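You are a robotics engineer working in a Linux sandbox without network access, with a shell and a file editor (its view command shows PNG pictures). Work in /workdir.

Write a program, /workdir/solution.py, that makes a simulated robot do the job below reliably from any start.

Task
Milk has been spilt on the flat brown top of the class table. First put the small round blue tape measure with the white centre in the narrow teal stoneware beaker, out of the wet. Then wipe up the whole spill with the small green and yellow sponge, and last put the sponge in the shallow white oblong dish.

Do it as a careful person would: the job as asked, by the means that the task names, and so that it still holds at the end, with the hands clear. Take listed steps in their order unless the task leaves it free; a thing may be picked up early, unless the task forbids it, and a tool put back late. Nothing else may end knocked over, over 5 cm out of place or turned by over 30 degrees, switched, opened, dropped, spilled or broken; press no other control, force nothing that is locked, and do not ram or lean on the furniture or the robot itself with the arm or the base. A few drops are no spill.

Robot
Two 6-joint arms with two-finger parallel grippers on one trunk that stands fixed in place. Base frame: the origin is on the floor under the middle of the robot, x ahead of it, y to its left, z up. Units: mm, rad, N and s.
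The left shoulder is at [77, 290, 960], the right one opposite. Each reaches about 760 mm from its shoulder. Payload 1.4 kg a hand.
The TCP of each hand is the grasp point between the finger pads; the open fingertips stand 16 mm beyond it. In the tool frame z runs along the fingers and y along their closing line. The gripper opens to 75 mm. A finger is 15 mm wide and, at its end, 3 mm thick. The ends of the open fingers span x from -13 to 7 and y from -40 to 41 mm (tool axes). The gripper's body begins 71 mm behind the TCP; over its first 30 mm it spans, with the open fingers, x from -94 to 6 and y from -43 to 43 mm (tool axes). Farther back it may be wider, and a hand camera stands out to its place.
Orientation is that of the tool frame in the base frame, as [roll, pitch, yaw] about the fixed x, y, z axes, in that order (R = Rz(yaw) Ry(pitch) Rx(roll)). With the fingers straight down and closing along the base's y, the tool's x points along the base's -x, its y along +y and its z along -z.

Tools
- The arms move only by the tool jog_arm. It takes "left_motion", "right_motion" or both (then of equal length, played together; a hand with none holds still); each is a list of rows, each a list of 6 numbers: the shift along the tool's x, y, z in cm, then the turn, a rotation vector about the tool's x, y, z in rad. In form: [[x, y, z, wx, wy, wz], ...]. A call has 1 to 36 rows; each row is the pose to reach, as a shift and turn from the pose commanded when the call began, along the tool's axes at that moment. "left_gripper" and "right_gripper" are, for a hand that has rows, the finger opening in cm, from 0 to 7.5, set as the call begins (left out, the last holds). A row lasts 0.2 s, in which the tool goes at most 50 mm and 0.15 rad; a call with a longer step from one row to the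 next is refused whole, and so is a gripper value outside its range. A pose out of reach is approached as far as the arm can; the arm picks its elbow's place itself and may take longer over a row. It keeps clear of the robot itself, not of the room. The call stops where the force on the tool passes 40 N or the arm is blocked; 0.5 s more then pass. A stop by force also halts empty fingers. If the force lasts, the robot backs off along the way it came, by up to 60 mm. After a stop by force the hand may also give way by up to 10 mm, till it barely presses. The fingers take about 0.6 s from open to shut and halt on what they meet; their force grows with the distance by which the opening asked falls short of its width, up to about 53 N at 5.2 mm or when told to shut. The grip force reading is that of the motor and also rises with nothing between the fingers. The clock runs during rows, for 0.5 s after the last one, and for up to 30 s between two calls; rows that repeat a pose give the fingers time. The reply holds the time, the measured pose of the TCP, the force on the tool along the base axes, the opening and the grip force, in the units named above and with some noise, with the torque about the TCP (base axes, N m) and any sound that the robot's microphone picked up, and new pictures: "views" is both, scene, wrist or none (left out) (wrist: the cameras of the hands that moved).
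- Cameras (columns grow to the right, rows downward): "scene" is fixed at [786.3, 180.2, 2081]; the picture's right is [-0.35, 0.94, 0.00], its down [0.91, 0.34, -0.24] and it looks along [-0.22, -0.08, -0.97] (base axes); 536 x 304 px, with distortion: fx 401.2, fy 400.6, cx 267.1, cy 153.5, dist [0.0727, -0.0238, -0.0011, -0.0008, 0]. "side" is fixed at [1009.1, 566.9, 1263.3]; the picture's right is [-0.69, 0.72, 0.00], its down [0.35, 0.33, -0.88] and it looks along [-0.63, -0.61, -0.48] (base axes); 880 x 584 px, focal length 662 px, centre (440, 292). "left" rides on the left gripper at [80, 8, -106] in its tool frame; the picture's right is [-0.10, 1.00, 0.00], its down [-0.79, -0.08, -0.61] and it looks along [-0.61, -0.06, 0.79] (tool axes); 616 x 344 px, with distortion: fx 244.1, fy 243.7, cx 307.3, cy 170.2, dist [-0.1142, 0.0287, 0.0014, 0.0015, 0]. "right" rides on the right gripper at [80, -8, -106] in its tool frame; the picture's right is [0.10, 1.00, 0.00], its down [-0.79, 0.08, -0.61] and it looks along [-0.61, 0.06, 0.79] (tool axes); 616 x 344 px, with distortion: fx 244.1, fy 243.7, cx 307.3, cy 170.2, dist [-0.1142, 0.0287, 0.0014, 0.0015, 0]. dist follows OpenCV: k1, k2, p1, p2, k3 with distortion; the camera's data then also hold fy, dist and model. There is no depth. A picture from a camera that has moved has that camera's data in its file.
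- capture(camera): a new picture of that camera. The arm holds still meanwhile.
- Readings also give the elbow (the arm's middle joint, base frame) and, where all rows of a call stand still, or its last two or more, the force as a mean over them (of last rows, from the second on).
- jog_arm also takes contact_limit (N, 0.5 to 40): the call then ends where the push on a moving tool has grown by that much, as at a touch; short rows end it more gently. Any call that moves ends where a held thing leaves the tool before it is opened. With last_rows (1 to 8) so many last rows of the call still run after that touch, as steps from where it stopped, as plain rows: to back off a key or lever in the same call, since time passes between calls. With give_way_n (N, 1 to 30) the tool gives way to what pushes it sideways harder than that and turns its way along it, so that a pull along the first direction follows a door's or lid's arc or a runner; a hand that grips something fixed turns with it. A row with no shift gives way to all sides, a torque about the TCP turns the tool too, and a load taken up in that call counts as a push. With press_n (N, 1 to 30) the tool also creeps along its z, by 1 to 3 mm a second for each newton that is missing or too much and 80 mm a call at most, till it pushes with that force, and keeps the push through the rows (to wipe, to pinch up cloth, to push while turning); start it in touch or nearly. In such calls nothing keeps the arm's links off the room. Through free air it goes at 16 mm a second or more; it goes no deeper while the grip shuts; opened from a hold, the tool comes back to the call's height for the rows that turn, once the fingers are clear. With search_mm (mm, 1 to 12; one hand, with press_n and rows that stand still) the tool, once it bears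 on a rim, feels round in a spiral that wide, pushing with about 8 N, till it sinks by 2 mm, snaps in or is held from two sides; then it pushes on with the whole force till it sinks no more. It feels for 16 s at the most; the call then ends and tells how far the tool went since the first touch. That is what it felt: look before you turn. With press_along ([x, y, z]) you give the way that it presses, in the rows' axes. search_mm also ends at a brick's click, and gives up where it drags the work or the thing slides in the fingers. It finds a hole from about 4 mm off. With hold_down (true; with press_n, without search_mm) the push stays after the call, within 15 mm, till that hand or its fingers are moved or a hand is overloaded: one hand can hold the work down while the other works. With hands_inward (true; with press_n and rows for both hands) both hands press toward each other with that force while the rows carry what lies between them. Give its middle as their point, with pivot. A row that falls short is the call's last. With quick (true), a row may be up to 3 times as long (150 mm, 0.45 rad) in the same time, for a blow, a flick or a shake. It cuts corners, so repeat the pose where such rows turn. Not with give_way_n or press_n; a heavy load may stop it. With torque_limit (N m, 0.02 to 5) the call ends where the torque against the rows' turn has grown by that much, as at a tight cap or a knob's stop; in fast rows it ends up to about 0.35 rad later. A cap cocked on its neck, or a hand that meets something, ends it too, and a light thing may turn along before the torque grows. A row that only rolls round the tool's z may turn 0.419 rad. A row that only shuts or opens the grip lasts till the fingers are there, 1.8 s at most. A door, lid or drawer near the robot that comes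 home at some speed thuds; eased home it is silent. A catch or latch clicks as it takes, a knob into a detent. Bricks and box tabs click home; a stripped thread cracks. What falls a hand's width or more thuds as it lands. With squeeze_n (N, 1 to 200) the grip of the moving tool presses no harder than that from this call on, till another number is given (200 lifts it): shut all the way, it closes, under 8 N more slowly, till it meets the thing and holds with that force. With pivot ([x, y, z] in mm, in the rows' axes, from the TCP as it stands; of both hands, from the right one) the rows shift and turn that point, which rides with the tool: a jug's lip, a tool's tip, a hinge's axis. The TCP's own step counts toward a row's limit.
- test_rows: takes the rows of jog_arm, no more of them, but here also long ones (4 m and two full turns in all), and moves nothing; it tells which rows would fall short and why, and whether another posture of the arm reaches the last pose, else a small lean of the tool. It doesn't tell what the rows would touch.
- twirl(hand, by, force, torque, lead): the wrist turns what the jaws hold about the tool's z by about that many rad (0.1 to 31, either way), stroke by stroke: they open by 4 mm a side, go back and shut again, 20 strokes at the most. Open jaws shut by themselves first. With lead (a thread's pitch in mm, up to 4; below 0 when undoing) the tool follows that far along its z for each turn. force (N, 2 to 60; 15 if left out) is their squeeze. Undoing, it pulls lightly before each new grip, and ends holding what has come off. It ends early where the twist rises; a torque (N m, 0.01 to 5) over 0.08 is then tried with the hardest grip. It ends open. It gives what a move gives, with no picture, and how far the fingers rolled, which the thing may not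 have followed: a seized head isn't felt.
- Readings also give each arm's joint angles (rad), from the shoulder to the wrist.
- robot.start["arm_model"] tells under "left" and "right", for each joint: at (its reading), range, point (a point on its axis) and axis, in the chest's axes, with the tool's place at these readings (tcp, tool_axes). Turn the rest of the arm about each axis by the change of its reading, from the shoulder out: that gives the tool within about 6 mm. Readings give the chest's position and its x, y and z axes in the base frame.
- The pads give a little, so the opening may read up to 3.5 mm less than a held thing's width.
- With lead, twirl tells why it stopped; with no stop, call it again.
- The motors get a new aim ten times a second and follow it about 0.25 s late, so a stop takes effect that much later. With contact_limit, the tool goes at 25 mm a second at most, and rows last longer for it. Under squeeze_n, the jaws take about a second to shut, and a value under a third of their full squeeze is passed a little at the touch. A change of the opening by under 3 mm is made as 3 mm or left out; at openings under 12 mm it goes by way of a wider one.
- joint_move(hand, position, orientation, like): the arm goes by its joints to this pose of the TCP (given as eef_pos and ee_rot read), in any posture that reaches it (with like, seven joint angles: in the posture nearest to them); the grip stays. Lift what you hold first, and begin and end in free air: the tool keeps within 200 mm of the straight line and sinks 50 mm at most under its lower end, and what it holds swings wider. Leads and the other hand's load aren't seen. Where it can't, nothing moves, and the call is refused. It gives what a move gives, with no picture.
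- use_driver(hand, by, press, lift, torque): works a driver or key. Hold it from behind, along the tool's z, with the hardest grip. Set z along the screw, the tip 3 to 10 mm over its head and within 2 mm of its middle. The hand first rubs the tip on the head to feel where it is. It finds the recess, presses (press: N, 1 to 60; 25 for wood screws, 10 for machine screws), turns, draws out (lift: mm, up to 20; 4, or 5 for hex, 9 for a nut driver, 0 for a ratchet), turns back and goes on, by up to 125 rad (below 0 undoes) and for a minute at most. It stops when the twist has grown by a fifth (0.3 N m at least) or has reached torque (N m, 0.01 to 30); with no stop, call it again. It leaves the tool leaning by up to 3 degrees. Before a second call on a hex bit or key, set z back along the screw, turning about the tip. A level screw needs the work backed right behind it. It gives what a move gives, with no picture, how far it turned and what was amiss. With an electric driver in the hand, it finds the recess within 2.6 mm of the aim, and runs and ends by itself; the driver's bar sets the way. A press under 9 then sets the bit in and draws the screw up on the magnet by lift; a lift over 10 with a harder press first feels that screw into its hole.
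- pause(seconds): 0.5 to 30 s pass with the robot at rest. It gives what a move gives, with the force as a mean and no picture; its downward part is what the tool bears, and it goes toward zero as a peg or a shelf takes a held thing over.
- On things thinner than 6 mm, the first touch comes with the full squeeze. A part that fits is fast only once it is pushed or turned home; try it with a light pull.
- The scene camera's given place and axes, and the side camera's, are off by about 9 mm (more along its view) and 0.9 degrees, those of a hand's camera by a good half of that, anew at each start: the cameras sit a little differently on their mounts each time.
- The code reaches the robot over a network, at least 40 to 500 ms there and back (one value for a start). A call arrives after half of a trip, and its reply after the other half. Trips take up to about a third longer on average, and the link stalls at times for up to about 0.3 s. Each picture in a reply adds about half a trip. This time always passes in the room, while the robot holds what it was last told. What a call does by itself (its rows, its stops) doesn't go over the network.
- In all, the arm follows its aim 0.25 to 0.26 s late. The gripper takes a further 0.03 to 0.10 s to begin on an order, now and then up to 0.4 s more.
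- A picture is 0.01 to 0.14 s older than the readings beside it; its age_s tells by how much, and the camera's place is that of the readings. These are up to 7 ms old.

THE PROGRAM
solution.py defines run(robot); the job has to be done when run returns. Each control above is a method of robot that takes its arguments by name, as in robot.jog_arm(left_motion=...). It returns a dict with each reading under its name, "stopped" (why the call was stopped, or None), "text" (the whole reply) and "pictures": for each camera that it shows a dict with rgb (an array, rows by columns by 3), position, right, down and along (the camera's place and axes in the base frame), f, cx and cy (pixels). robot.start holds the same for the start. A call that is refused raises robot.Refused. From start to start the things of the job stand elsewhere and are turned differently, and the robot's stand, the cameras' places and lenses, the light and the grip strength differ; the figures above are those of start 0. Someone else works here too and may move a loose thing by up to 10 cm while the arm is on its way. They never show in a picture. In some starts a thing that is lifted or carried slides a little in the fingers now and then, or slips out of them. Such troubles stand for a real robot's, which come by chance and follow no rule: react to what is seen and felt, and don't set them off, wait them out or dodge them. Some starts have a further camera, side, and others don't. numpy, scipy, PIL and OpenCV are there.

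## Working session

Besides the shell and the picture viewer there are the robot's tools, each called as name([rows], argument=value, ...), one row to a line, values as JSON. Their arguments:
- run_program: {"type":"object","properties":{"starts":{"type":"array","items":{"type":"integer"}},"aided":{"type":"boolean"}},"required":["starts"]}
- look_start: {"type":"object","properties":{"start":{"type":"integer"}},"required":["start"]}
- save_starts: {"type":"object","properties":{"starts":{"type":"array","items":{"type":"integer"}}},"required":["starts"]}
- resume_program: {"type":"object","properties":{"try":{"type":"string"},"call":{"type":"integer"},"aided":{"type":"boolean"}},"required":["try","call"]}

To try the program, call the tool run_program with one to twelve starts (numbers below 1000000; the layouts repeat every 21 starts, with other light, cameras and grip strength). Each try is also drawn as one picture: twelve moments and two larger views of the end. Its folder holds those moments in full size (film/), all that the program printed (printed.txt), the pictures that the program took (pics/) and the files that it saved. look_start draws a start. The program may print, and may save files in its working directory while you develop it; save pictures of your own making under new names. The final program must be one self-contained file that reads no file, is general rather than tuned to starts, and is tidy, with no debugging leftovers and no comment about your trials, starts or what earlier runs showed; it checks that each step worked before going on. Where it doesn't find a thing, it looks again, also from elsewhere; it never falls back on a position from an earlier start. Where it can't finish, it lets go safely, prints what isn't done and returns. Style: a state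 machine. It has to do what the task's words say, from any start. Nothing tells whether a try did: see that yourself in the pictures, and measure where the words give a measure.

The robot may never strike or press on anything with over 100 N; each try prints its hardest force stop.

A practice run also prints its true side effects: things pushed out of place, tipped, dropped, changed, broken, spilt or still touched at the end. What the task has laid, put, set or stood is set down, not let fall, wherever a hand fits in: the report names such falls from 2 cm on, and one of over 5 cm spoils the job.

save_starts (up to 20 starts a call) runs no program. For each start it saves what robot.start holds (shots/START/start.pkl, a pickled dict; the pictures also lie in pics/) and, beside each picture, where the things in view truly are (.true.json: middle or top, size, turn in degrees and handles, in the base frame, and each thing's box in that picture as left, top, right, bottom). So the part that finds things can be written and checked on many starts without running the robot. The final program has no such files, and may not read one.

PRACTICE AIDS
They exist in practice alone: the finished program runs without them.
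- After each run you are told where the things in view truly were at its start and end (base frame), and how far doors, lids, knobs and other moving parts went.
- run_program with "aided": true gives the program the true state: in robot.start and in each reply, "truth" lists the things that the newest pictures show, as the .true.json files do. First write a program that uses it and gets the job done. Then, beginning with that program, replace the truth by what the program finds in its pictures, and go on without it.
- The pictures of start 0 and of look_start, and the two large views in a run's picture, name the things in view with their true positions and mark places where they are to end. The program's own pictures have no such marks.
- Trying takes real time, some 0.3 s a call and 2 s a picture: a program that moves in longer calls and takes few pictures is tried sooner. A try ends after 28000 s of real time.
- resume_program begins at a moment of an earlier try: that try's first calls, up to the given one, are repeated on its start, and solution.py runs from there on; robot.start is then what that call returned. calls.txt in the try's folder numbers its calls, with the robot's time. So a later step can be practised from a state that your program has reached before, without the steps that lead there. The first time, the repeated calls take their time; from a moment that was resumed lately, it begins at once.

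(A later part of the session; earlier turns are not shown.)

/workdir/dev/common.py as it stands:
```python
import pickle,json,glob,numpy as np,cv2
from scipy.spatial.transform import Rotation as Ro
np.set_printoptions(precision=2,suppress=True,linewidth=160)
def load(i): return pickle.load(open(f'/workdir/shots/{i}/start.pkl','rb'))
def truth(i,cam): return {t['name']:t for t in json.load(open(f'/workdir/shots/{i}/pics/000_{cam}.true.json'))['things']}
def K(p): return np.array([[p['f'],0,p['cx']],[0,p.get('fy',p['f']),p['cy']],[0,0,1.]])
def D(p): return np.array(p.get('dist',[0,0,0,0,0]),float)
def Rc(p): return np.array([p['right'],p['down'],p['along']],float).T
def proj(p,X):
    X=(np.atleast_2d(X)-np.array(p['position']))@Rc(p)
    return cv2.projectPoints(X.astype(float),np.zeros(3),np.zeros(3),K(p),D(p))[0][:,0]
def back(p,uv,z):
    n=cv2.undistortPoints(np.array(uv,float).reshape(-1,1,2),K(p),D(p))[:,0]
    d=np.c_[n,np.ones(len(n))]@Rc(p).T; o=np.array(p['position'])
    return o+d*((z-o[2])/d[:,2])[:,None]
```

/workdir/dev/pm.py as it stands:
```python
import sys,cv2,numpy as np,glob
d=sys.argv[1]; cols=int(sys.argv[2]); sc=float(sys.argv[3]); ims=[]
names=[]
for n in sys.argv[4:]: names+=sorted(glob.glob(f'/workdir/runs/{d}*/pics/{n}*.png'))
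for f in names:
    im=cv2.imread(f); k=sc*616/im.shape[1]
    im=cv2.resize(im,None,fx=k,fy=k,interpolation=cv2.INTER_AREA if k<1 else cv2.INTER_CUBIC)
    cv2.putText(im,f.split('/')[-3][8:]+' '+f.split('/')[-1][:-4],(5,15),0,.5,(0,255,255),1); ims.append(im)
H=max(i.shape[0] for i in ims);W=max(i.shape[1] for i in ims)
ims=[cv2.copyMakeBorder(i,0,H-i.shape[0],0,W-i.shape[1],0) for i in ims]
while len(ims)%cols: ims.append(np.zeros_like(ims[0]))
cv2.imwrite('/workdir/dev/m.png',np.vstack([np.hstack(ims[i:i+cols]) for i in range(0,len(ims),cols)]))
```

run_program(starts=[1,2,3,4,5,14,15,19], aided=true)

```text
start 1: the program ran to its end; ended at 38 s after 17 calls; force stops 0; side effects: sponge was laid on the spill, not wiped over it; picture: runs/007_start1/film.png
truly, at the start (base frame, mm): tape measure middle [408.0, -194.0, 748.0], turned 111.0 degrees; stoneware beaker middle [650.0, -50.0, 783.0], turned 0.0 degrees; sponge middle [510.0, 70.0, 756.0]; wool soap dish top [710.0, 100.0, 746.0], turned 0.0 degrees; cotton reel middle [479.0, -67.0, 763.0], turned -25.0 degrees; punch needle pack middle [552.0, -211.0, 752.0], turned -35.0 degrees; marker pen middle [585.0, -73.0, 749.0], turned -60.0 degrees; yarn ball middle [674.0, -175.0, 780.0], turned 10.0 degrees
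truly, at the end (base frame, mm): tape measure middle [408.0, -194.0, 748.0], turned 111.0 degrees; stoneware beaker middle [650.0, -50.0, 783.0], turned 0.0 degrees; sponge middle [510.0, 70.0, 756.0]; wool soap dish top [710.0, 100.0, 746.0], turned 0.0 degrees; punch needle pack middle [552.0, -211.0, 752.0], turned -35.0 degrees; cotton reel middle [479.0, -67.0, 763.0], turned -25.0 degrees; yarn ball middle [699.0, -285.0, 780.0], turned -15.0 degrees; yarn ball middle [674.0, -175.0, 780.0], turned 10.0 degrees; marker pen middle [585.0, -73.0, 749.0], turned -60.0 degrees
truly, parts that move: straw mobile turns from -90 (shut) to 90 (open) degrees: 0 at the start, 0 to 0 on the way, 0 at the end
1.9 t_hi p [ 398.9 -192.5  945.3] p-c [0.9 1.5 5.3] dR [-0.  -1.  -0.3] F [-0.4  0.6  1.9] gap 74.9 0.1 
3.6 t_mid p [ 408.8 -192.4  866.3] p-c [0.8 1.6 6.3] dR [-0.1 -0.9 -0.3] F [-0.7  0.8  2. ] gap 74.9 0.0 
5.0 t_low p [ 409.7 -193.5  810.3] p-c [1.7 0.5 5.3] dR [-0.1 -0.9 -0.3] F [-3.7 -0.8  2.3] gap 74.9 0.1 
6.9  p [ 404.3 -195.2  894.5] p-c [-3.7 -1.2 -5.5] dR [-0.7  0.7 -0.2] F [-0.6  0.  -2.5] gap 74.9 0.0 
8.6 b_far p [ 470.6 -110.1  921.3] p-c [ 0.6 -0.1  1.3] dR [ 0.6 -0.4  0.1] F [-7.4 -2.9 -1.7] gap 74.9 0.0 
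10.5 b_pre p [560.9 -87.3 913. ] p-c [0.9 2.7 3. ] dR [ 0.1 -0.4 -0.3] F [9.2 4.2 1.6] gap 74.9 0.1 
12.1 b_over p [638.6 -54.3 900.4] p-c [-1.4 -0.3  5.4] dR [ 0.2 -0.4 -0.1] F [-9.8 -4.9 -1. ] gap 74.9 0.1 
13.4 b_low p [640.  -52.9 883.4] p-c [0.  1.1 8.4] dR [ 0.2 -0.4 -0.1] F [6.6 1.8 1.9] gap 74.9 0.0 
17.0  p [ 332.  -327.4  976.9] p-c [ 2.   2.6 -3.1] dR [ 0.3  0.3 -0.1] F [ 1.1  1.9 -0.3] gap 74.9 0.0 
19.6 s_far p [448.8 130.9 942.4] p-c [-1.2  0.9  2.4] dR [ 0.1 -0.2  0.3] F [-10.7   3.7  -3.4] gap 74.9 0.0 
22.8 s_hi p [508.9 139.4 884.3] p-c [-1.1 -0.6  4.3] dR [ 0.2 -0.3 -0.1] F [-6.6  0.7  0. ] gap 74.9 0.1 
24.7 s_mid p [508.8 114.1 846. ] p-c [-1.2 -0.9 -4. ] dR [ 0.7  0.6 -0.1] F [ 8.9 -1.7 -1.3] gap 74.9 0.0 
26.1 s_low p [512.8  85.  826.8] p-c [2.8 0.  6.8] dR [-0.3 -0.6 -0.3] F [-1.2  1.5  1.2] gap 74.9 0.1 
30.4 w p [489.5 217.7 855.8] p-c [-0.5 -2.3 -4.2] dR [-0.2  0.4 -0.7] F [ 2.5 -1.2 -1.5] gap 74.9 0.1 
32.7 d_pre p [592.2 100.4 855.1] p-c [2.2 0.4 5.1] dR [-0.3 -0.2 -0.3] F [1.3 0.4 0.1] gap 74.9 0.0 
34.4 d_over p [657.4  98.3 824.7] p-c [-2.6 -1.7  4.7] dR [-0.3  0.3 -0.4] F [1.5 0.  0.4] gap 74.9 0.0 
38.0 park p [331.6 328.3 978.1] p-c [ 1.6 -1.7 -1.9] dR [ 0.1  0.3 -0. ] F [ 3.5 -0.4  0. ] gap 74.9 0.1

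start 2: the program ran to its end; ended at 40 s after 17 calls; force stops 0; side effects: sponge was laid on the spill, not wiped over it; picture: runs/007_start2/film.png
truly, at the start (base frame, mm): tape measure middle [416.0, -160.0, 748.0], turned -4.0 degrees; stoneware beaker middle [650.0, -50.0, 783.0], turned 0.0 degrees; sponge middle [510.0, 70.0, 756.0]; wool soap dish top [710.0, 100.0, 746.0], turned 0.0 degrees; cotton reel middle [479.0, -67.0, 763.0], turned -25.0 degrees; punch needle pack middle [552.0, -211.0, 752.0], turned -35.0 degrees
truly, at the end (base frame, mm): tape measure middle [420.0, -110.0, 748.0], turned -1.0 degrees; stoneware beaker middle [650.0, -50.0, 783.0], turned 0.0 degrees; sponge middle [510.0, 70.0, 756.0]; wool soap dish top [710.0, 100.0, 746.0], turned 0.0 degrees; punch needle pack middle [552.0, -211.0, 752.0], turned -35.0 degrees; cotton reel middle [479.0, -67.0, 763.0], turned -25.0 degrees; yarn ball middle [699.0, -285.0, 780.0], turned -15.0 degrees; yarn ball middle [674.0, -175.0, 780.0], turned 10.0 degrees; marker pen middle [585.0, -73.0, 749.0], turned -60.0 degrees
truly, parts that move: straw mobile turns from -90 (shut) to 90 (open) degrees: 0 at the start, 0 to 0 on the way, 0 at the end
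3.2 t_hi p [ 404.2 -162.3  940.8] p-c [-1.8 -2.3  0.8] dR [ 0.2 -0.  -0.2] F [-9.  -2.1 -3.8] gap 75.0 0.0 
4.9 t_mid p [ 417.4 -158.2  866. ] p-c [1.4 1.8 6. ] dR [ 0.5 -0.6 -0.2] F [0.  0.2 2.3] gap 75.0 0.0 
6.4 t_low p [ 418.5 -156.9  809.9] p-c [2.5 3.1 4.9] dR [ 0.4 -0.7 -0.1] F [-0.3 -0.4  1.9] gap 75.0 0.1 
8.3  p [ 412.8 -159.9  892.5] p-c [-3.2  0.1 -7.5] dR [-0.3  1.  -0.1] F [ 0.4  0.5 -1.9] gap 75.0 0.3 
9.8 b_far p [ 468.1 -110.2  922.7] p-c [-1.9 -0.2  2.7] dR [ 0.5 -0.3 -0.3] F [-6.7 -2.7 -1.5] gap 75.0 0.0 
11.8 b_pre p [558.8 -88.1 917. ] p-c [-1.2  1.9  7. ] dR [ 0.2 -0.4 -0.1] F [-2.1 -0.7  0.7] gap 75.0 0.0 
13.6 b_over p [636.8 -53.4 900.2] p-c [-3.2  0.6  5.2] dR [ 0.  -0.1 -0. ] F [-8.3 -3.1 -1. ] gap 75.0 0.0 
14.9 b_low p [638.8 -52.4 883.6] p-c [-1.2  1.6  8.6] dR [ 0.2 -0.4  0. ] F [0.9 1.  2.2] gap 75.0 0.1 
18.6  p [ 331.8 -330.8  978.3] p-c [ 1.8 -0.8 -1.7] dR [ 0.2 -0.1 -0.3] F [3.6 0.5 1.7] gap 75.0 0.0 
20.8 s_far p [449.1 130.1 944.2] p-c [-0.9  0.1  4.2] dR [-0.  -0.4  0.3] F [-6.5  2.3 -1.4] gap 75.0 0.2 
24.0 s_hi p [509.5 140.7 883.5] p-c [-0.5  0.7  3.5] dR [ 0.  -0.2  0.3] F [-4.8  0.6  0.1] gap 75.0 0.1 
25.9 s_mid p [510.  114.8 846.3] p-c [ 0.  -0.2 -3.7] dR [ 0.6  0.6 -0.1] F [ 5.3 -0.2 -0.5] gap 75.0 0.1 
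27.4 s_low p [512.4  83.8 828. ] p-c [ 2.4 -1.2  8. ] dR [-0.5 -0.8 -0.3] F [-2.9  1.1  1. ] gap 75.0 0.1 
31.7 w p [488.  217.9 852.9] p-c [-2.  -2.1 -7.1] dR [-0.1  0.7 -0.4] F [-0.3 -0.2 -1.7] gap 75.0 0.0 
34.0 d_pre p [590.4  98.5 854.4] p-c [ 0.4 -1.5  4.4] dR [-0.2 -0.3 -0.3] F [-6.5  2.9 -0.3] gap 75.0 0.1 
35.7 d_over p [660.1  95.5 825.7] p-c [ 0.1 -4.5  5.7] dR [-0.6 -0.5 -0.4] F [ 6.3 -2.4  0.9] gap 75.0 0.1 
39.3 park p [332.3 331.8 977.3] p-c [ 2.3  1.8 -2.7] dR [0.3 0.1 0.3] F [ 4.6 -0.2  1.2] gap 75.0 0.1

start 3: the program ran to its end; ended at 39 s after 17 calls; force stops 0; side effects: sponge was laid on the spill, not wiped over it; picture: runs/007_start3/film.png
truly, at the start (base frame, mm): tape measure middle [398.0, -191.0, 748.0], turned -76.0 degrees; stoneware beaker middle [650.0, -50.0, 783.0], turned 0.0 degrees; sponge middle [510.0, 70.0, 756.0]; wool soap dish top [710.0, 100.0, 746.0], turned 0.0 degrees; cotton reel middle [479.0, -67.0, 763.0], turned -25.0 degrees; punch needle pack middle [552.0, -211.0, 752.0], turned -35.0 degrees
truly, at the end (base frame, mm): tape measure middle [398.0, -191.0, 748.0], turned -76.0 degrees; stoneware beaker middle [650.0, -50.0, 783.0], turned 0.0 degrees; sponge middle [510.0, 70.0, 756.0]; wool soap dish top [710.0, 100.0, 746.0], turned 0.0 degrees; punch needle pack middle [552.0, -211.0, 752.0], turned -35.0 degrees; cotton reel middle [479.0, -67.0, 763.0], turned -25.0 degrees; yarn ball middle [699.0, -285.0, 780.0], turned -15.0 degrees; yarn ball middle [674.0, -175.0, 780.0], turned 10.0 degrees; marker pen middle [585.0, -73.0, 749.0], turned -60.0 degrees
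truly, parts that move: straw mobile turns from -90 (shut) to 90 (open) degrees: 0 at the start, 0 to 0 on the way, 0 at the end
2.9 t_hi p [ 385.1 -191.   939.4] p-c [-2.9  0.  -0.6] dR [0.3 0.1 0.3] F [-3.2 -1.8 -0.1] gap 75.0 0.1 
4.6 t_mid p [ 399.5 -189.2  864. ] p-c [1.5 1.8 4. ] dR [ 0.5 -0.7  0. ] F [-0.6  0.2  1.5] gap 75.0 0.1 
6.1 t_low p [ 400.7 -188.3  809.6] p-c [2.7 2.7 4.6] dR [ 0.5 -0.7  0.1] F [-0.4 -1.1  2.2] gap 75.0 0.1 
8.0  p [ 393.6 -190.8  892.7] p-c [-4.4  0.2 -7.3] dR [-0.1  0.8  0.1] F [ 0.6  0.1 -2.4] gap 75.0 0.0 
9.7 b_far p [ 469.2 -110.6  923.6] p-c [-0.8 -0.6  3.6] dR [ 0.6 -0.3 -0.1] F [-6.2 -3.4 -1.5] gap 75.0 0.0 
11.6 b_pre p [559.1 -87.5 918.4] p-c [-0.9  2.5  8.4] dR [ 0.5 -0.6 -0.3] F [-1.1  0.3  0.8] gap 75.0 0.1 
13.3 b_over p [640.1 -52.  901.4] p-c [0.1 2.  6.4] dR [ 0.1 -0.3 -0. ] F [-8.9 -3.5 -1.1] gap 75.0 0.1 
14.6 b_low p [640.1 -53.  881.3] p-c [0.1 1.  6.3] dR [ 0.1 -0.3 -0.1] F [1.2 0.5 1.4] gap 75.0 0.0 
18.3  p [ 331.5 -327.2  977.7] p-c [ 1.5  2.8 -2.3] dR [ 0.4  0.2 -0.3] F [3.7 0.2 1. ] gap 75.0 0.1 
20.4 s_far p [449.9 130.3 942.2] p-c [-0.1  0.3  2.2] dR [ 0.  -0.4  0.4] F [-8.4  3.6 -1.6] gap 75.0 0.1 
23.7 s_hi p [509.3 139.9 883.3] p-c [-0.7 -0.1  3.3] dR [ 0.2 -0.6  0.2] F [-7.7  1.6 -1. ] gap 75.0 0.0 
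25.6 s_mid p [509.4 114.9 843.2] p-c [-0.6 -0.1 -6.8] dR [0.4 0.6 0.1] F [ 2.3 -1.1 -0.2] gap 75.0 0.0 
27.1 s_low p [513.8  84.  829.2] p-c [ 3.8 -1.   9.2] dR [-0.7 -1.1 -0.1] F [-0.1  0.1  1.7] gap 75.0 0.0 
31.4 w p [486.5 218.  851.6] p-c [-3.5 -2.  -8.4] dR [ 0.2  1.1 -0.6] F [ 1.8  0.  -2.2] gap 75.0 0.1 
33.7 d_pre p [590.8 100.7 853.5] p-c [0.8 0.7 3.5] dR [-0.6 -0.6 -0.4] F [-7.1  3.3  0.5] gap 75.0 0.1 
35.4 d_over p [659.4  97.8 827.6] p-c [-0.6 -2.2  7.6] dR [-0.5 -0.5 -0.1] F [-8.   2.8 -0.2] gap 75.0 0.1 
39.1 park p [328.4 331.3 978.8] p-c [-1.6  1.3 -1.2] dR [0.2 0.3 0. ] F [-2.2 -0.4 -2.4] gap 75.0 0.0

start 4: the program ran to its end; ended at 37 s after 17 calls; force stops 0; side effects: sponge was laid on the spill, not wiped over it; picture: runs/007_start4/film.png
truly, at the start (base frame, mm): tape measure middle [401.0, -163.0, 748.0], turned 119.0 degrees; stoneware beaker middle [650.0, -50.0, 783.0], turned 0.0 degrees; sponge middle [510.0, 70.0, 756.0]; wool soap dish top [710.0, 100.0, 746.0], turned 0.0 degrees; cotton reel middle [479.0, -67.0, 763.0], turned -25.0 degrees; punch needle pack middle [552.0, -211.0, 752.0], turned -35.0 degrees
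truly, at the end (base frame, mm): tape measure middle [412.0, -105.0, 748.0], turned 122.0 degrees; stoneware beaker middle [650.0, -50.0, 783.0], turned 0.0 degrees; sponge middle [510.0, 70.0, 756.0]; wool soap dish top [710.0, 100.0, 746.0], turned 0.0 degrees; punch needle pack middle [552.0, -211.0, 752.0], turned -35.0 degrees; cotton reel middle [479.0, -67.0, 763.0], turned -25.0 degrees; yarn ball middle [699.0, -285.0, 780.0], turned -15.0 degrees; yarn ball middle [674.0, -175.0, 780.0], turned 10.0 degrees; marker pen middle [585.0, -73.0, 749.0], turned -60.0 degrees
truly, parts that move: straw mobile turns from -90 (shut) to 90 (open) degrees: 0 at the start, 0 to 0 on the way, 0 at the end
3.1 t_hi p [ 391.3 -163.4  941.8] p-c [ 0.3 -0.4  1.8] dR [0.3 0.  0. ] F [-1.8 -1.1 -0.2] gap 75.0 0.0 
4.6 t_mid p [ 401.6 -160.9  865.7] p-c [0.6 2.1 5.7] dR [ 0.6 -0.5 -0.1] F [-0.4  0.6  2.2] gap 75.0 0.0 
6.0 t_low p [ 403.  -160.2  811. ] p-c [2.  2.8 6. ] dR [ 0.6 -0.5 -0.1] F [-1.  -0.7  1.4] gap 75.0 0.0 
7.7  p [ 397.9 -163.1  896.1] p-c [-3.1 -0.1 -3.9] dR [-0.   0.9  0. ] F [ 0.  -0.3 -1.5] gap 75.0 0.1 
9.2 b_far p [ 468.1 -109.   923.8] p-c [-1.9  1.   3.8] dR [ 0.4 -0.2 -0.1] F [-6.6 -3.7 -1.5] gap 75.0 0.0 
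11.0 b_pre p [558.7 -87.9 913.1] p-c [-1.3  2.1  3.1] dR [ 0.  -0.3  0.2] F [-8.6 -3.2 -2. ] gap 75.0 0.1 
12.6 b_over p [639.  -52.5 900.5] p-c [-1.   1.5  5.5] dR [ 0.1 -0.4  0.1] F [3.1 1.2 1.2] gap 75.0 0.1 
13.7 b_low p [640.2 -52.6 883.4] p-c [0.2 1.4 8.4] dR [ 0.1 -0.5  0.1] F [3.7 1.2 1.9] gap 75.0 0.1 
17.3  p [ 333.7 -326.2  978.3] p-c [ 3.7  3.8 -1.7] dR [0.1 0.2 0.1] F [ 4.1  0.5 -0.1] gap 75.0 0.1 
19.4 s_far p [446.8 131.9 944.3] p-c [-3.2  1.9  4.3] dR [-0.1 -0.3  0.1] F [-8.6  2.7 -2.5] gap 75.0 0.2 
22.5 s_hi p [508.6 140.5 883.7] p-c [-1.4  0.5  3.7] dR [ 0.3 -0.5  0.4] F [-7.1  2.6 -0.3] gap 75.0 0.1 
24.3 s_mid p [508.8 115.2 847. ] p-c [-1.2  0.2 -3. ] dR [ 0.7  0.6 -0. ] F [ 1.6 -0.5  0. ] gap 75.0 0.1 
25.7 s_low p [511.1  84.6 827.3] p-c [ 1.1 -0.4  7.3] dR [-0.4 -0.6 -0.3] F [-0.4 -0.1  0.9] gap 75.0 0.1 
29.8 w p [487.6 219.3 853. ] p-c [-2.4 -0.7 -7. ] dR [-0.2  0.9 -0.7] F [ 0.2 -0.3 -2.8] gap 75.0 0.2 
32.0 d_pre p [591.3 101.4 855. ] p-c [1.3 1.4 5. ] dR [-0.4 -0.4 -0.5] F [-7.8  3.8  0. ] gap 75.0 0.1 
33.5 d_over p [658.2  97.4 823.5] p-c [-1.8 -2.6  3.5] dR [-0.5  0.1  0.1] F [-7.3  3.5  0.8] gap 75.0 0.1 
37.1 park p [331.8 328.8 979.4] p-c [ 1.8 -1.2 -0.6] dR [0.2 0.2 0. ] F [ 0.5 -0.1 -1.3] gap 75.0 0.0

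start 5: the program ran to its end; ended at 35 s after 17 calls; force stops 0; side effects: sponge was laid on the spill, not wiped over it; picture: runs/007_start5/film.png
truly, at the start (base frame, mm): tape measure middle [399.0, -163.0, 748.0], turned 75.0 degrees; stoneware beaker middle [650.0, -50.0, 783.0], turned 0.0 degrees; sponge middle [510.0, 70.0, 756.0]; wool soap dish top [710.0, 100.0, 746.0], turned 0.0 degrees; cotton reel middle [479.0, -67.0, 763.0], turned -25.0 degrees; marker pen middle [585.0, -73.0, 749.0], turned -60.0 degrees; punch needle pack middle [552.0, -211.0, 752.0], turned -35.0 degrees
truly, at the end (base frame, mm): tape measure middle [399.0, -163.0, 748.0], turned 75.0 degrees; stoneware beaker middle [650.0, -50.0, 783.0], turned 0.0 degrees; sponge middle [510.0, 70.0, 756.0]; wool soap dish top [710.0, 100.0, 746.0], turned 0.0 degrees; punch needle pack middle [552.0, -211.0, 752.0], turned -35.0 degrees; cotton reel middle [479.0, -67.0, 763.0], turned -25.0 degrees; yarn ball middle [699.0, -285.0, 780.0], turned -15.0 degrees; yarn ball middle [674.0, -175.0, 780.0], turned 10.0 degrees; marker pen middle [585.0, -73.0, 749.0], turned -60.0 degrees
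truly, parts that move: straw mobile turns from -90 (shut) to 90 (open) degrees: 0 at the start, 0 to 0 on the way, 0 at the end
3.0 t_hi p [ 385.7 -163.9  940.7] p-c [-3.3 -0.9  0.7] dR [ 0.2  0.3 -0. ] F [-5.3 -3.1 -1.6] gap 75.0 0.1 
4.5 t_mid p [ 399.7 -159.3  863.3] p-c [0.7 3.7 3.3] dR [ 0.6 -0.5 -0.1] F [-0.2  0.2  1.7] gap 75.0 0.0 
5.7 t_low p [ 400.8 -159.2  809.4] p-c [1.8 3.8 4.4] dR [ 0.5 -0.6 -0.2] F [0.3 0.9 1.5] gap 75.0 0.1 
7.3  p [ 396.9 -160.9  894.2] p-c [-2.1  2.1 -5.8] dR [-0.1  0.8 -0. ] F [-0.3  0.  -2.5] gap 75.0 0.0 
8.9 b_far p [ 469.8 -109.6  924.6] p-c [-0.2  0.4  4.6] dR [ 0.4 -0.5  0. ] F [-6.  -4.6 -2.6] gap 75.0 0.0 
10.5 b_pre p [559.1 -89.4 915.1] p-c [-0.9  0.6  5.1] dR [ 0.2 -0.5 -0.2] F [1.9 1.2 0. ] gap 75.0 0.2 
11.9 b_over p [635.4 -54.7 898.8] p-c [-4.6 -0.7  3.8] dR [ 0.   0.3 -0.1] F [-8.  -3.2 -1. ] gap 75.0 0.0 
13.0 b_low p [640.2 -54.  884.5] p-c [0.2 0.  9.5] dR [ 0.5 -0.8 -0.2] F [0.1 0.1 1.6] gap 75.0 0.1 
16.4  p [ 331.2 -328.2  980. ] p-c [1.2 1.8 0. ] dR [ 0.3  0.1 -0.3] F [ 2.7  1.5 -0.4] gap 75.0 0.0 
18.4 s_far p [446.8 129.1 944.1] p-c [-3.2 -0.9  4.1] dR [ 0.  -0.1  0. ] F [-5.7  1.6 -1.2] gap 75.0 0.2 
21.4 s_hi p [508.8 138.  884.1] p-c [-1.2 -2.   4.1] dR [ 0.4 -0.5 -0.1] F [-6.8  0.8 -1. ] gap 75.0 0.1 
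23.0 s_mid p [507.  114.7 844.7] p-c [-3.  -0.3 -5.3] dR [0.7 0.8 0.2] F [ 6.4 -1.2  0.8] gap 75.0 0.0 
24.3 s_low p [511.9  85.  826.5] p-c [1.9 0.  6.5] dR [-0.4 -0.7  0. ] F [-1.6  1.5  1.3] gap 75.0 0.1 
28.3 w p [487.5 218.5 852.7] p-c [-2.5 -1.5 -7.3] dR [ 0.   0.9 -0.5] F [ 0.1 -0.6 -2. ] gap 75.0 0.0 
30.3 d_pre p [591.5 102.6 853.6] p-c [1.5 2.6 3.6] dR [-0.3 -0.3 -0.3] F [-8.6  3.1 -1.2] gap 75.0 0.1 
31.7 d_over p [655.4  97.2 822.5] p-c [-4.6 -2.8  2.5] dR [-0.3  0.5 -0. ] F [-7.6  2.2  0.9] gap 75.0 0.0 
35.1 park p [332.8 331.7 976.4] p-c [ 2.8  1.7 -3.6] dR [0.2 0.  0.2] F [ 3.2 -0.3  1.3] gap 75.0 0.1

start 14: the program ran to its end; ended at 42 s after 17 calls; force stops 0; side effects: sponge was laid on the spill, not wiped over it; picture: runs/007_start14/film.png
truly, at the start (base frame, mm): tape measure middle [406.0, -180.0, 748.0], turned -39.0 degrees; stoneware beaker middle [650.0, -50.0, 783.0], turned 0.0 degrees; sponge middle [510.0, 70.0, 756.0]; wool soap dish top [710.0, 100.0, 746.0], turned 0.0 degrees; cotton reel middle [479.0, -67.0, 763.0], turned -25.0 degrees; punch needle pack middle [552.0, -211.0, 752.0], turned -35.0 degrees
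truly, at the end (base frame, mm): tape measure middle [406.0, -180.0, 748.0], turned -39.0 degrees; stoneware beaker middle [650.0, -50.0, 783.0], turned 0.0 degrees; sponge middle [510.0, 70.0, 756.0]; wool soap dish top [710.0, 100.0, 746.0], turned 0.0 degrees; punch needle pack middle [552.0, -211.0, 752.0], turned -35.0 degrees; cotton reel middle [479.0, -67.0, 763.0], turned -25.0 degrees; yarn ball middle [699.0, -285.0, 780.0], turned -15.0 degrees; yarn ball middle [674.0, -175.0, 780.0], turned 10.0 degrees; marker pen middle [585.0, -73.0, 749.0], turned -60.0 degrees
truly, parts that move: straw mobile turns from -90 (shut) to 90 (open) degrees: 0 at the start, 0 to 0 on the way, 0 at the end
3.2 t_hi p [ 392.4 -181.7  941.1] p-c [-3.6 -1.7  1.1] dR [0.4 0.1 0. ] F [-5.3 -1.6 -2.6] gap 75.1 0.0 
5.0 t_mid p [ 406.8 -177.9  865.3] p-c [0.8 2.1 5.3] dR [ 0.7 -0.7 -0.1] F [-0.6 -0.2  1.8] gap 75.1 0.2 
6.7 t_low p [ 407.5 -177.3  810.6] p-c [1.5 2.7 5.6] dR [ 0.6 -0.6 -0. ] F [-2.1 -0.1  2.1] gap 75.1 0.1 
8.7  p [ 403.7 -179.7  892.5] p-c [-2.3  0.3 -7.5] dR [ 0.1  0.9 -0. ] F [ 0.7  0.6 -2. ] gap 75.1 0.1 
10.5 b_far p [ 469.8 -111.3  922.2] p-c [-0.2 -1.3  2.2] dR [ 0.6 -0.7  0.2] F [-6.1 -3.6 -1.5] gap 75.1 0.1 
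12.6 b_pre p [558.8 -87.5 918.3] p-c [-1.2  2.5  8.3] dR [ 0.4 -0.6  0.1] F [-0.2 -0.2  1.3] gap 75.1 0.1 
14.4 b_over p [638.2 -53.8 899. ] p-c [-1.8  0.2  4. ] dR [ 0.3 -0.2  0. ] F [-14.7  -6.3  -2.3] gap 75.1 0.0 
15.8 b_low p [639.  -53.8 878.7] p-c [-1.   0.2  3.7] dR [ 0.3 -0.2  0. ] F [-9.  -3.3  0.3] gap 75.1 0.2 
19.7  p [ 333.4 -329.   977.6] p-c [ 3.4  1.  -2.4] dR [ 0.2 -0.1 -0.2] F [3.9 0.2 1.7] gap 75.1 0.1 
22.3 s_far p [448.3 128.9 943.9] p-c [-1.7 -1.1  3.9] dR [-0.1 -0.7  0.1] F [-3.6  0.6 -0.5] gap 75.1 0.0 
25.8 s_hi p [509.6 139.4 884. ] p-c [-0.4 -0.6  4. ] dR [ 0.4 -0.6  0.1] F [-7.1  1.6 -1.2] gap 75.1 0.0 
27.8 s_mid p [507.6 115.7 843.2] p-c [-2.4  0.7 -6.8] dR [ 0.6  0.8 -0.1] F [ 2.9 -1.4 -1.8] gap 75.1 0.0 
29.4 s_low p [512.4  86.7 827.3] p-c [2.4 1.7 7.3] dR [-0.5 -0.7 -0.3] F [-1.   0.7  0.8] gap 75.1 0.1 
33.8 w p [489.2 217.5 853.4] p-c [-0.8 -2.5 -6.6] dR [ 0.2  0.6 -0.8] F [ 3.  -1.1 -2.6] gap 75.1 0.1 
36.3 d_pre p [590.4 100.7 855.9] p-c [0.4 0.7 5.9] dR [-0.7 -0.2 -0.3] F [-5.5  3.5 -0.1] gap 75.1 0.0 
38.1 d_over p [658.2  95.2 827.7] p-c [-1.8 -4.8  7.7] dR [-0.6 -0.1 -0.4] F [-5.8  1.5  0.1] gap 75.1 0.0 
42.0 park p [330.4 329.8 976.8] p-c [ 0.4 -0.2 -3.2] dR [ 0.1  0.1 -0. ] F [ 2.7 -0.7  0.5] gap 75.1 0.1

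start 15: the program ran to its end; ended at 41 s after 17 calls; force stops 0; side effects: sponge was laid on the spill, not wiped over it; picture: runs/007_start15/film.png
truly, at the start (base frame, mm): tape measure middle [398.0, -177.0, 748.0], turned 59.0 degrees; stoneware beaker middle [650.0, -50.0, 783.0], turned 0.0 degrees; sponge middle [510.0, 70.0, 756.0]; wool soap dish top [710.0, 100.0, 746.0], turned 0.0 degrees; cotton reel middle [479.0, -67.0, 763.0], turned -25.0 degrees
truly, at the end (base frame, mm): tape measure middle [418.0, -122.0, 748.0], turned 60.0 degrees; stoneware beaker middle [650.0, -50.0, 783.0], turned 0.0 degrees; sponge middle [510.0, 70.0, 756.0]; wool soap dish top [710.0, 100.0, 746.0], turned 0.0 degrees; punch needle pack middle [552.0, -211.0, 752.0], turned -35.0 degrees; cotton reel middle [479.0, -67.0, 763.0], turned -25.0 degrees; yarn ball middle [699.0, -285.0, 780.0], turned -15.0 degrees; yarn ball middle [674.0, -175.0, 780.0], turned 10.0 degrees; marker pen middle [585.0, -73.0, 749.0], turned -60.0 degrees
truly, parts that move: straw mobile turns from -90 (shut) to 90 (open) degrees: 0 at the start, 0 to 0 on the way, 0 at the end
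3.1 t_hi p [ 381.2 -176.3  944.1] p-c [-6.8  0.7  4.1] dR [0.4 0.1 0.3] F [-4.2 -2.1 -0.9] gap 74.9 0.0 
4.8 t_mid p [ 398.8 -174.   868.6] p-c [0.8 3.  8.6] dR [ 0.6 -0.6 -0.1] F [0.1 2.  1.2] gap 74.9 0.1 
6.4 t_low p [ 399.9 -173.5  811. ] p-c [1.9 3.5 6. ] dR [ 0.6 -0.6 -0. ] F [-0.2  1.   2.9] gap 74.9 0.1 
8.3  p [ 393.8 -176.1  893.3] p-c [-4.2  0.9 -6.7] dR [ 0.1  0.8 -0.1] F [ 0.2  1.6 -1.2] gap 74.9 0.0 
10.1 b_far p [ 467.3 -111.1  922.7] p-c [-2.7 -1.1  2.7] dR [ 0.4 -0.4  0.1] F [-7.4 -3.1 -1.8] gap 74.9 0.0 
12.0 b_pre p [559.  -88.6 916.6] p-c [-1.   1.4  6.6] dR [ 0.2 -0.3 -0.2] F [-6.6 -1.8 -0.1] gap 74.9 0.1 
13.9 b_over p [641.6 -52.1 905.1] p-c [ 1.6  1.9 10.1] dR [ 0.3 -0.6 -0.2] F [6.4 2.9 1.6] gap 74.9 0.0 
15.2 b_low p [641.2 -52.9 886.8] p-c [ 1.2  1.1 11.8] dR [ 0.3 -0.5 -0.1] F [-1.5 -0.2  1.3] gap 74.9 0.2 
18.9  p [ 333.3 -326.5  978.7] p-c [ 3.3  3.5 -1.3] dR [ 0.1 -0.2 -0.3] F [2.5 0.6 1.4] gap 74.9 0.1 
21.3 s_far p [451.8 129.7 944.3] p-c [ 1.8 -0.3  4.3] dR [-0.1 -0.5  0. ] F [-6.9  2.1 -2.5] gap 74.9 0.0 
24.7 s_hi p [509.9 139.9 884.2] p-c [-0.1 -0.1  4.2] dR [ 0.4 -0.6 -0.2] F [-0.7  0.1  0.6] gap 74.9 0.1 
26.6 s_mid p [508.9 115.2 844.5] p-c [-1.1  0.2 -5.5] dR [0.9 0.7 0.2] F [ 6.5 -0.7  0. ] gap 74.9 0.0 
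28.1 s_low p [513.6  86.1 825.2] p-c [3.6 1.1 5.2] dR [-0.2 -0.9  0. ] F [-2.5  0.6  1.4] gap 74.9 0.0 
32.5 w p [488.2 218.3 852.8] p-c [-1.8 -1.7 -7.2] dR [ 0.   0.8 -0.6] F [-0.1 -1.2 -1.7] gap 74.9 0.1 
34.8 d_pre p [590.3  99.8 853.6] p-c [ 0.3 -0.2  3.6] dR [-0.5 -0.7 -0.1] F [-7.5  3.7 -1. ] gap 74.9 0.1 
36.5 d_over p [658.1  98.  825.8] p-c [-1.9 -2.   5.8] dR [-0.3 -0.1 -0. ] F [ 2.8 -1.4 -0.7] gap 74.9 0.0 
40.3 park p [328.2 330.8 977.1] p-c [-1.8  0.8 -2.9] dR [0.1 0.6 0. ] F [ 3.4 -0.9 -0.2] gap 74.9 0.1

start 19: the program ran to its end; ended at 37 s after 17 calls; force stops 0; side effects: sponge was laid on the spill, not wiped over it; picture: runs/007_start19/film.png
truly, at the start (base frame, mm): tape measure middle [395.0, -239.0, 748.0], turned 162.0 degrees; stoneware beaker middle [650.0, -100.0, 783.0], turned 0.0 degrees; sponge middle [510.0, 20.0, 756.0]; wool soap dish top [710.0, 50.0, 746.0], turned 0.0 degrees; cotton reel middle [479.0, -117.0, 763.0], turned -25.0 degrees; punch needle pack middle [552.0, -261.0, 752.0], turned -35.0 degrees; marker pen middle [585.0, -123.0, 749.0], turned -60.0 degrees
truly, at the end (base frame, mm): tape measure middle [395.0, -239.0, 748.0], turned 162.0 degrees; stoneware beaker middle [650.0, -100.0, 783.0], turned 0.0 degrees; sponge middle [510.0, 20.0, 756.0]; wool soap dish top [710.0, 50.0, 746.0], turned 0.0 degrees; punch needle pack middle [552.0, -261.0, 752.0], turned -35.0 degrees; cotton reel middle [479.0, -117.0, 763.0], turned -25.0 degrees; marker pen middle [585.0, -123.0, 749.0], turned -60.0 degrees; yarn ball middle [674.0, -225.0, 780.0], turned 10.0 degrees; yarn ball middle [699.0, -335.0, 780.0], turned -15.0 degrees
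truly, parts that move: straw mobile turns from -90 (shut) to 90 (open) degrees: 0 at the start, 0 to 0 on the way, 0 at the end
1.9 t_hi p [ 385.6 -239.   944.9] p-c [0.6 0.  4.9] dR [ 0.1 -0.7 -0.1] F [0.5 1.6 1.7] gap 75.0 0.0 
3.4 t_mid p [ 397.4 -238.   864.2] p-c [2.4 1.  4.2] dR [-0.  -0.8 -0.1] F [0.1 0.7 1.6] gap 75.0 0.0 
4.8 t_low p [ 396.6 -238.2  809. ] p-c [1.6 0.8 4. ] dR [-0.  -0.8 -0.1] F [0.3 0.3 1.9] gap 75.0 0.0 
6.5  p [ 392.5 -239.   894.6] p-c [-2.5  0.  -5.4] dR [-0.3  0.6 -0.1] F [-0.8 -0.3 -2.2] gap 75.0 0.0 
8.2 b_far p [ 469.6 -160.6  923.1] p-c [-0.4 -0.6  3.1] dR [0.5 0.  0.3] F [-6.8 -3.1 -1.7] gap 75.0 0.0 
10.0 b_pre p [ 559.3 -138.4  914.9] p-c [-0.7  1.6  4.9] dR [-0.1 -0.4 -0.3] F [-8.1 -1.1 -0.5] gap 75.0 0.0 
11.6 b_over p [ 641.1 -104.6  901.1] p-c [ 1.1 -0.6  6.1] dR [-0.  -0.7  0. ] F [5.1 1.2 0.9] gap 75.0 0.2 
12.7 b_low p [ 641.6 -104.1  885.5] p-c [ 1.6 -0.1 10.5] dR [ 0. -1. -0.] F [-4.6 -1.8  1.1] gap 75.0 0.0 
16.1  p [ 331.5 -327.5  977.6] p-c [ 1.5  2.5 -2.4] dR [ 0.5 -0.  -0.1] F [ 2.4  0.  -0.5] gap 75.0 0.1 
18.4 s_far p [451.4  81.1 942.1] p-c [1.4 1.1 2.1] dR [-0.3 -0.4  0.6] F [-10.4   7.1  -2.9] gap 75.0 0.1 
21.6 s_hi p [509.   90.  883.1] p-c [-1.   0.   3.1] dR [ 0.1 -0.2  0.2] F [-3.   0.9  0.7] gap 75.0 0.1 
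23.3 s_mid p [509.   65.9 846.2] p-c [-1.   0.9 -3.8] dR [ 0.6  0.6 -0.2] F [ 6.1 -0.7  0.1] gap 75.0 0.1 
24.7 s_low p [510.7  34.8 827.2] p-c [ 0.7 -0.2  7.2] dR [-0.5 -0.5 -0.1] F [-0.8  0.5  0.6] gap 75.0 0.1 
28.9 w p [490.5 169.1 856. ] p-c [ 0.5 -0.9 -4. ] dR [ 0.1  0.2 -0.6] F [ 3.7 -1.7 -0.6] gap 75.0 0.1 
31.0 d_pre p [590.4  51.9 855.8] p-c [0.4 1.9 5.8] dR [-0.4 -0.5 -0.3] F [-6.5  4.4 -1. ] gap 75.0 0.2 
32.6 d_over p [659.3  48.2 826.7] p-c [-0.7 -1.8  6.7] dR [-0.7 -0.2  0.2] F [-8.9  4.4  1.1] gap 75.0 0.0 
36.4 park p [331.  330.3 977.8] p-c [ 1.   0.3 -2.2] dR [0.2 0.3 0.5] F [ 3.7 -0.1  1.3] gap 75.0 0.1
```

```bash
cd /workdir; python3 dev/pm.py 007_start2 4 0.66 00[1-9]_ 01[0-9]_ 02[0-9]_
```

```text
(no output)
```

View /workdir/dev/m.png

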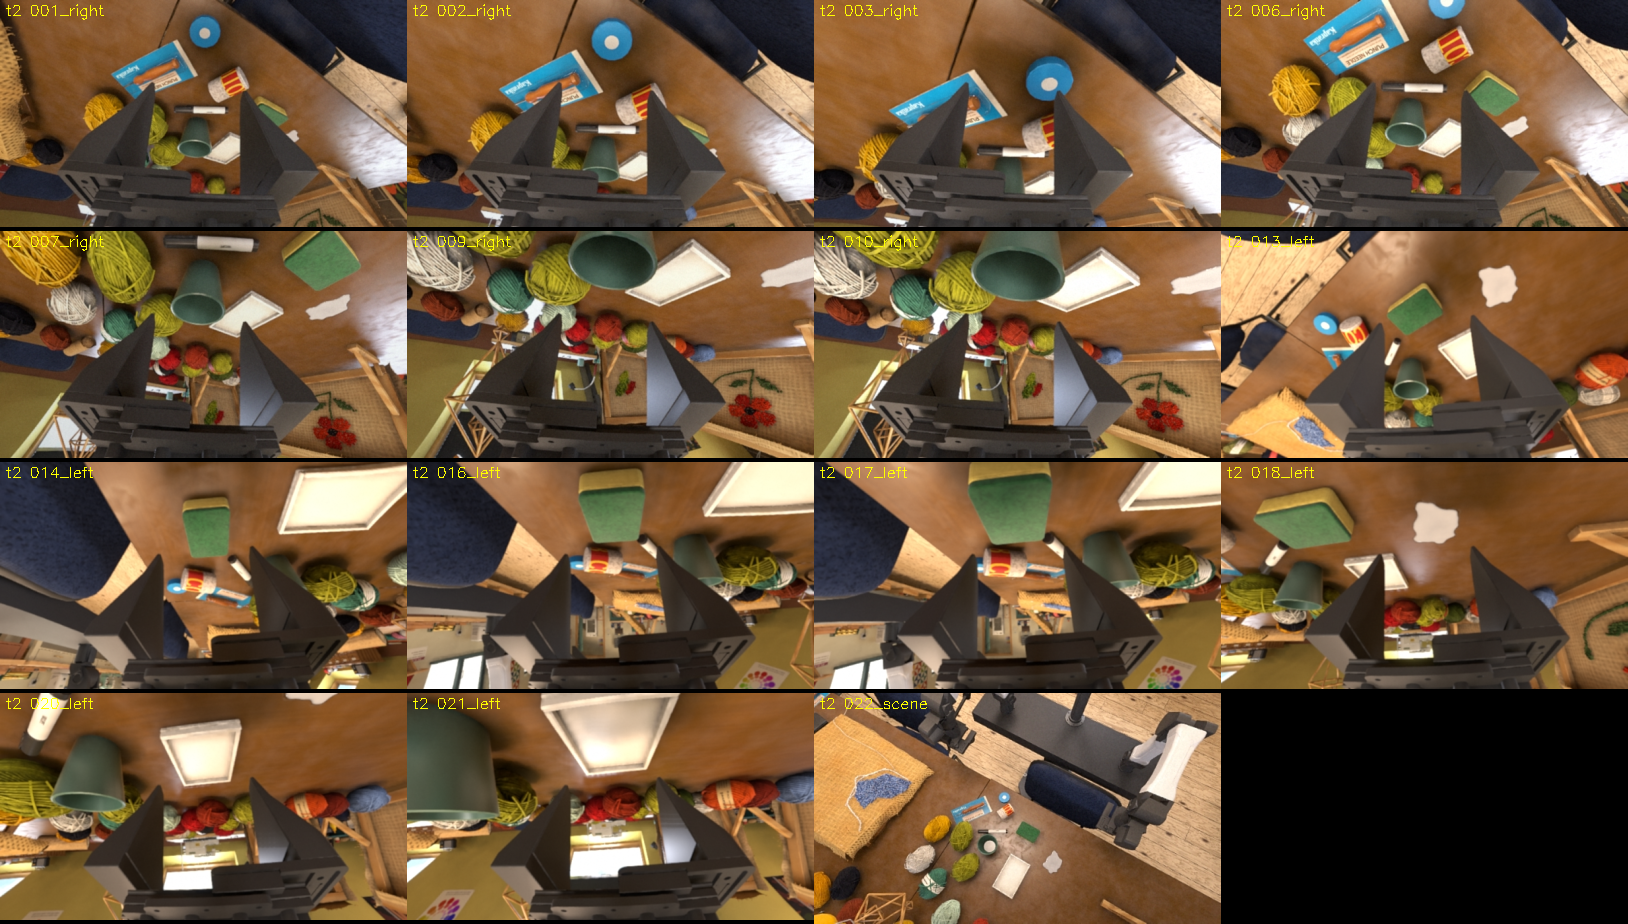

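```bash
cd /workdir/dev; cat > a3.py <<'E'
from common import *
out={}
for i in range(40):
    s=load(i)
    for cam in ('scene',):
        p=s['pictures'][cam];T=truth(i,cam);im=p['rgb'].astype(float)
        if 'sponge' not in T: continue
        b=T['sponge']['box'];off=back(p,[(b[0]+b[2])/2,(b[1]+b[3])/2],756)[0]-T['sponge']['centre']
        S=np.array(T['sponge']['centre'])+off;Tp=np.array(T['tape measure']['centre'])+off
        an=np.linspace(0,6.28,24);ring=np.c_[np.cos(an),np.sin(an),0*an]
        pts=dict(green=S+[0,0,16]+15*ring,blue=Tp+[0,0,8]+17*ring,teal=S+[140,-120,60]+31*ring,dish=S+[200,30,-10]+20*ring,table=S+[-20,260,-16]+40*ring,glare=S+[80,0,-16]+20*ring,olive=S+[164,-245,60]+15*ring)
        for n,P in pts.items():
            uv=np.round(proj(p,P)).astype(int);ok=(uv[:,0]>=0)&(uv[:,0]<536)&(uv[:,1]>=0)&(uv[:,1]<304)
            if ok.sum()>5: out.setdefault(n,[]).append(np.median(im[uv[ok,1],uv[ok,0]],0))
for n,v in out.items():
    v=np.array(v);hsv=cv2.cvtColor((v[None]/255).astype(np.float32),cv2.COLOR_RGB2HSV)[0]
    f=lambda a:np.percentile(a,[0,50,100])
    print(n,np.median(v,0),'H',f(hsv[:,0]).round(),'S',f(hsv[:,1]),'V',f(hsv[:,2]),'R/G',f(np.log(v[:,0]/v[:,1])),'B/G',f(np.log(v[:,2]/v[:,1])))
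import glob
ims=[]
for st,n in ((1,'007_right'),(3,'007_right'),(5,'017_left'),(14,'007_right'),(15,'018_left'),(19,'020_left')):
    fs=sorted(glob.glob(f'/workdir/runs/007_start{st}/pics/*_{n[4:]}.png'));f=min(fs,key=lambda f:abs(int(f.split('/')[-1][:3])-int(n[:3])))
    im=cv2.imread(f)[:200,60:560];x=np.log(cv2.GaussianBlur(im,(0,0),.8).astype(np.float32)+8)
    rg=x[...,2]-x[...,1];bg=x[...,0]-x[...,1]
    cm=lambda a,lo,hi:cv2.applyColorMap(np.clip((a-lo)/(hi-lo)*255,0,255).astype(np.uint8),cv2.COLORMAP_TURBO)
    ims.append(np.hstack([im,cm(rg,-.6,.6),cm(bg,-1.2,.4)]))
bar=np.hstack([np.zeros((14,500,3),np.uint8)]+[cv2.applyColorMap(np.tile(np.linspace(0,255,500).astype(np.uint8),(14,1)),cv2.COLORMAP_TURBO)]*2)
cv2.imwrite('m.png',np.vstack(ims+[bar]))
E
python3 a3.py
```

```text
green [ 66.  110.5  66. ] H [110. 118. 128.] S [0.38 0.42 0.47] V [0.35 0.43 0.62] R/G [-0.59 -0.51 -0.45] B/G [-0.63 -0.52 -0.47]
blue [115.75 183.25 220.75] H [180. 202. 207.] S [0.23 0.47 0.59] V [0.65 0.87 1.  ] R/G [-0.65 -0.44 -0.15] B/G [0.   0.18 0.25]
teal [58.5 78.5 63. ] H [ 99. 129. 147.] S [0.2  0.25 0.31] V [0.23 0.31 0.42] R/G [-0.37 -0.27 -0.15] B/G [-0.36 -0.22 -0.15]
dish [250.75 239.   221.  ] H [ 0. 40. 60.] S [0.   0.11 0.22] V [0.85 0.98 1.  ] R/G [0.   0.03 0.1 ] B/G [-0.16 -0.08  0.  ]
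table [120.75  82.75  48.  ] H [25. 28. 41.] S [0.15 0.61 0.69] V [0.24 0.47 0.66] R/G [0.08 0.39 0.46] B/G [-0.71 -0.55 -0.09]
glare [148.   114.75  82.25] H [23. 27. 32.] S [0.25 0.41 0.68] V [0.45 0.58 0.82] R/G [0.14 0.26 0.45] B/G [-0.67 -0.28 -0.13]
olive [143. 129.  28.] H [50. 53. 59.] S [0.76 0.81 0.86] V [0.41 0.56 0.79] R/G [0.02 0.09 0.15] B/G [-1.86 -1.54 -1.38]
```

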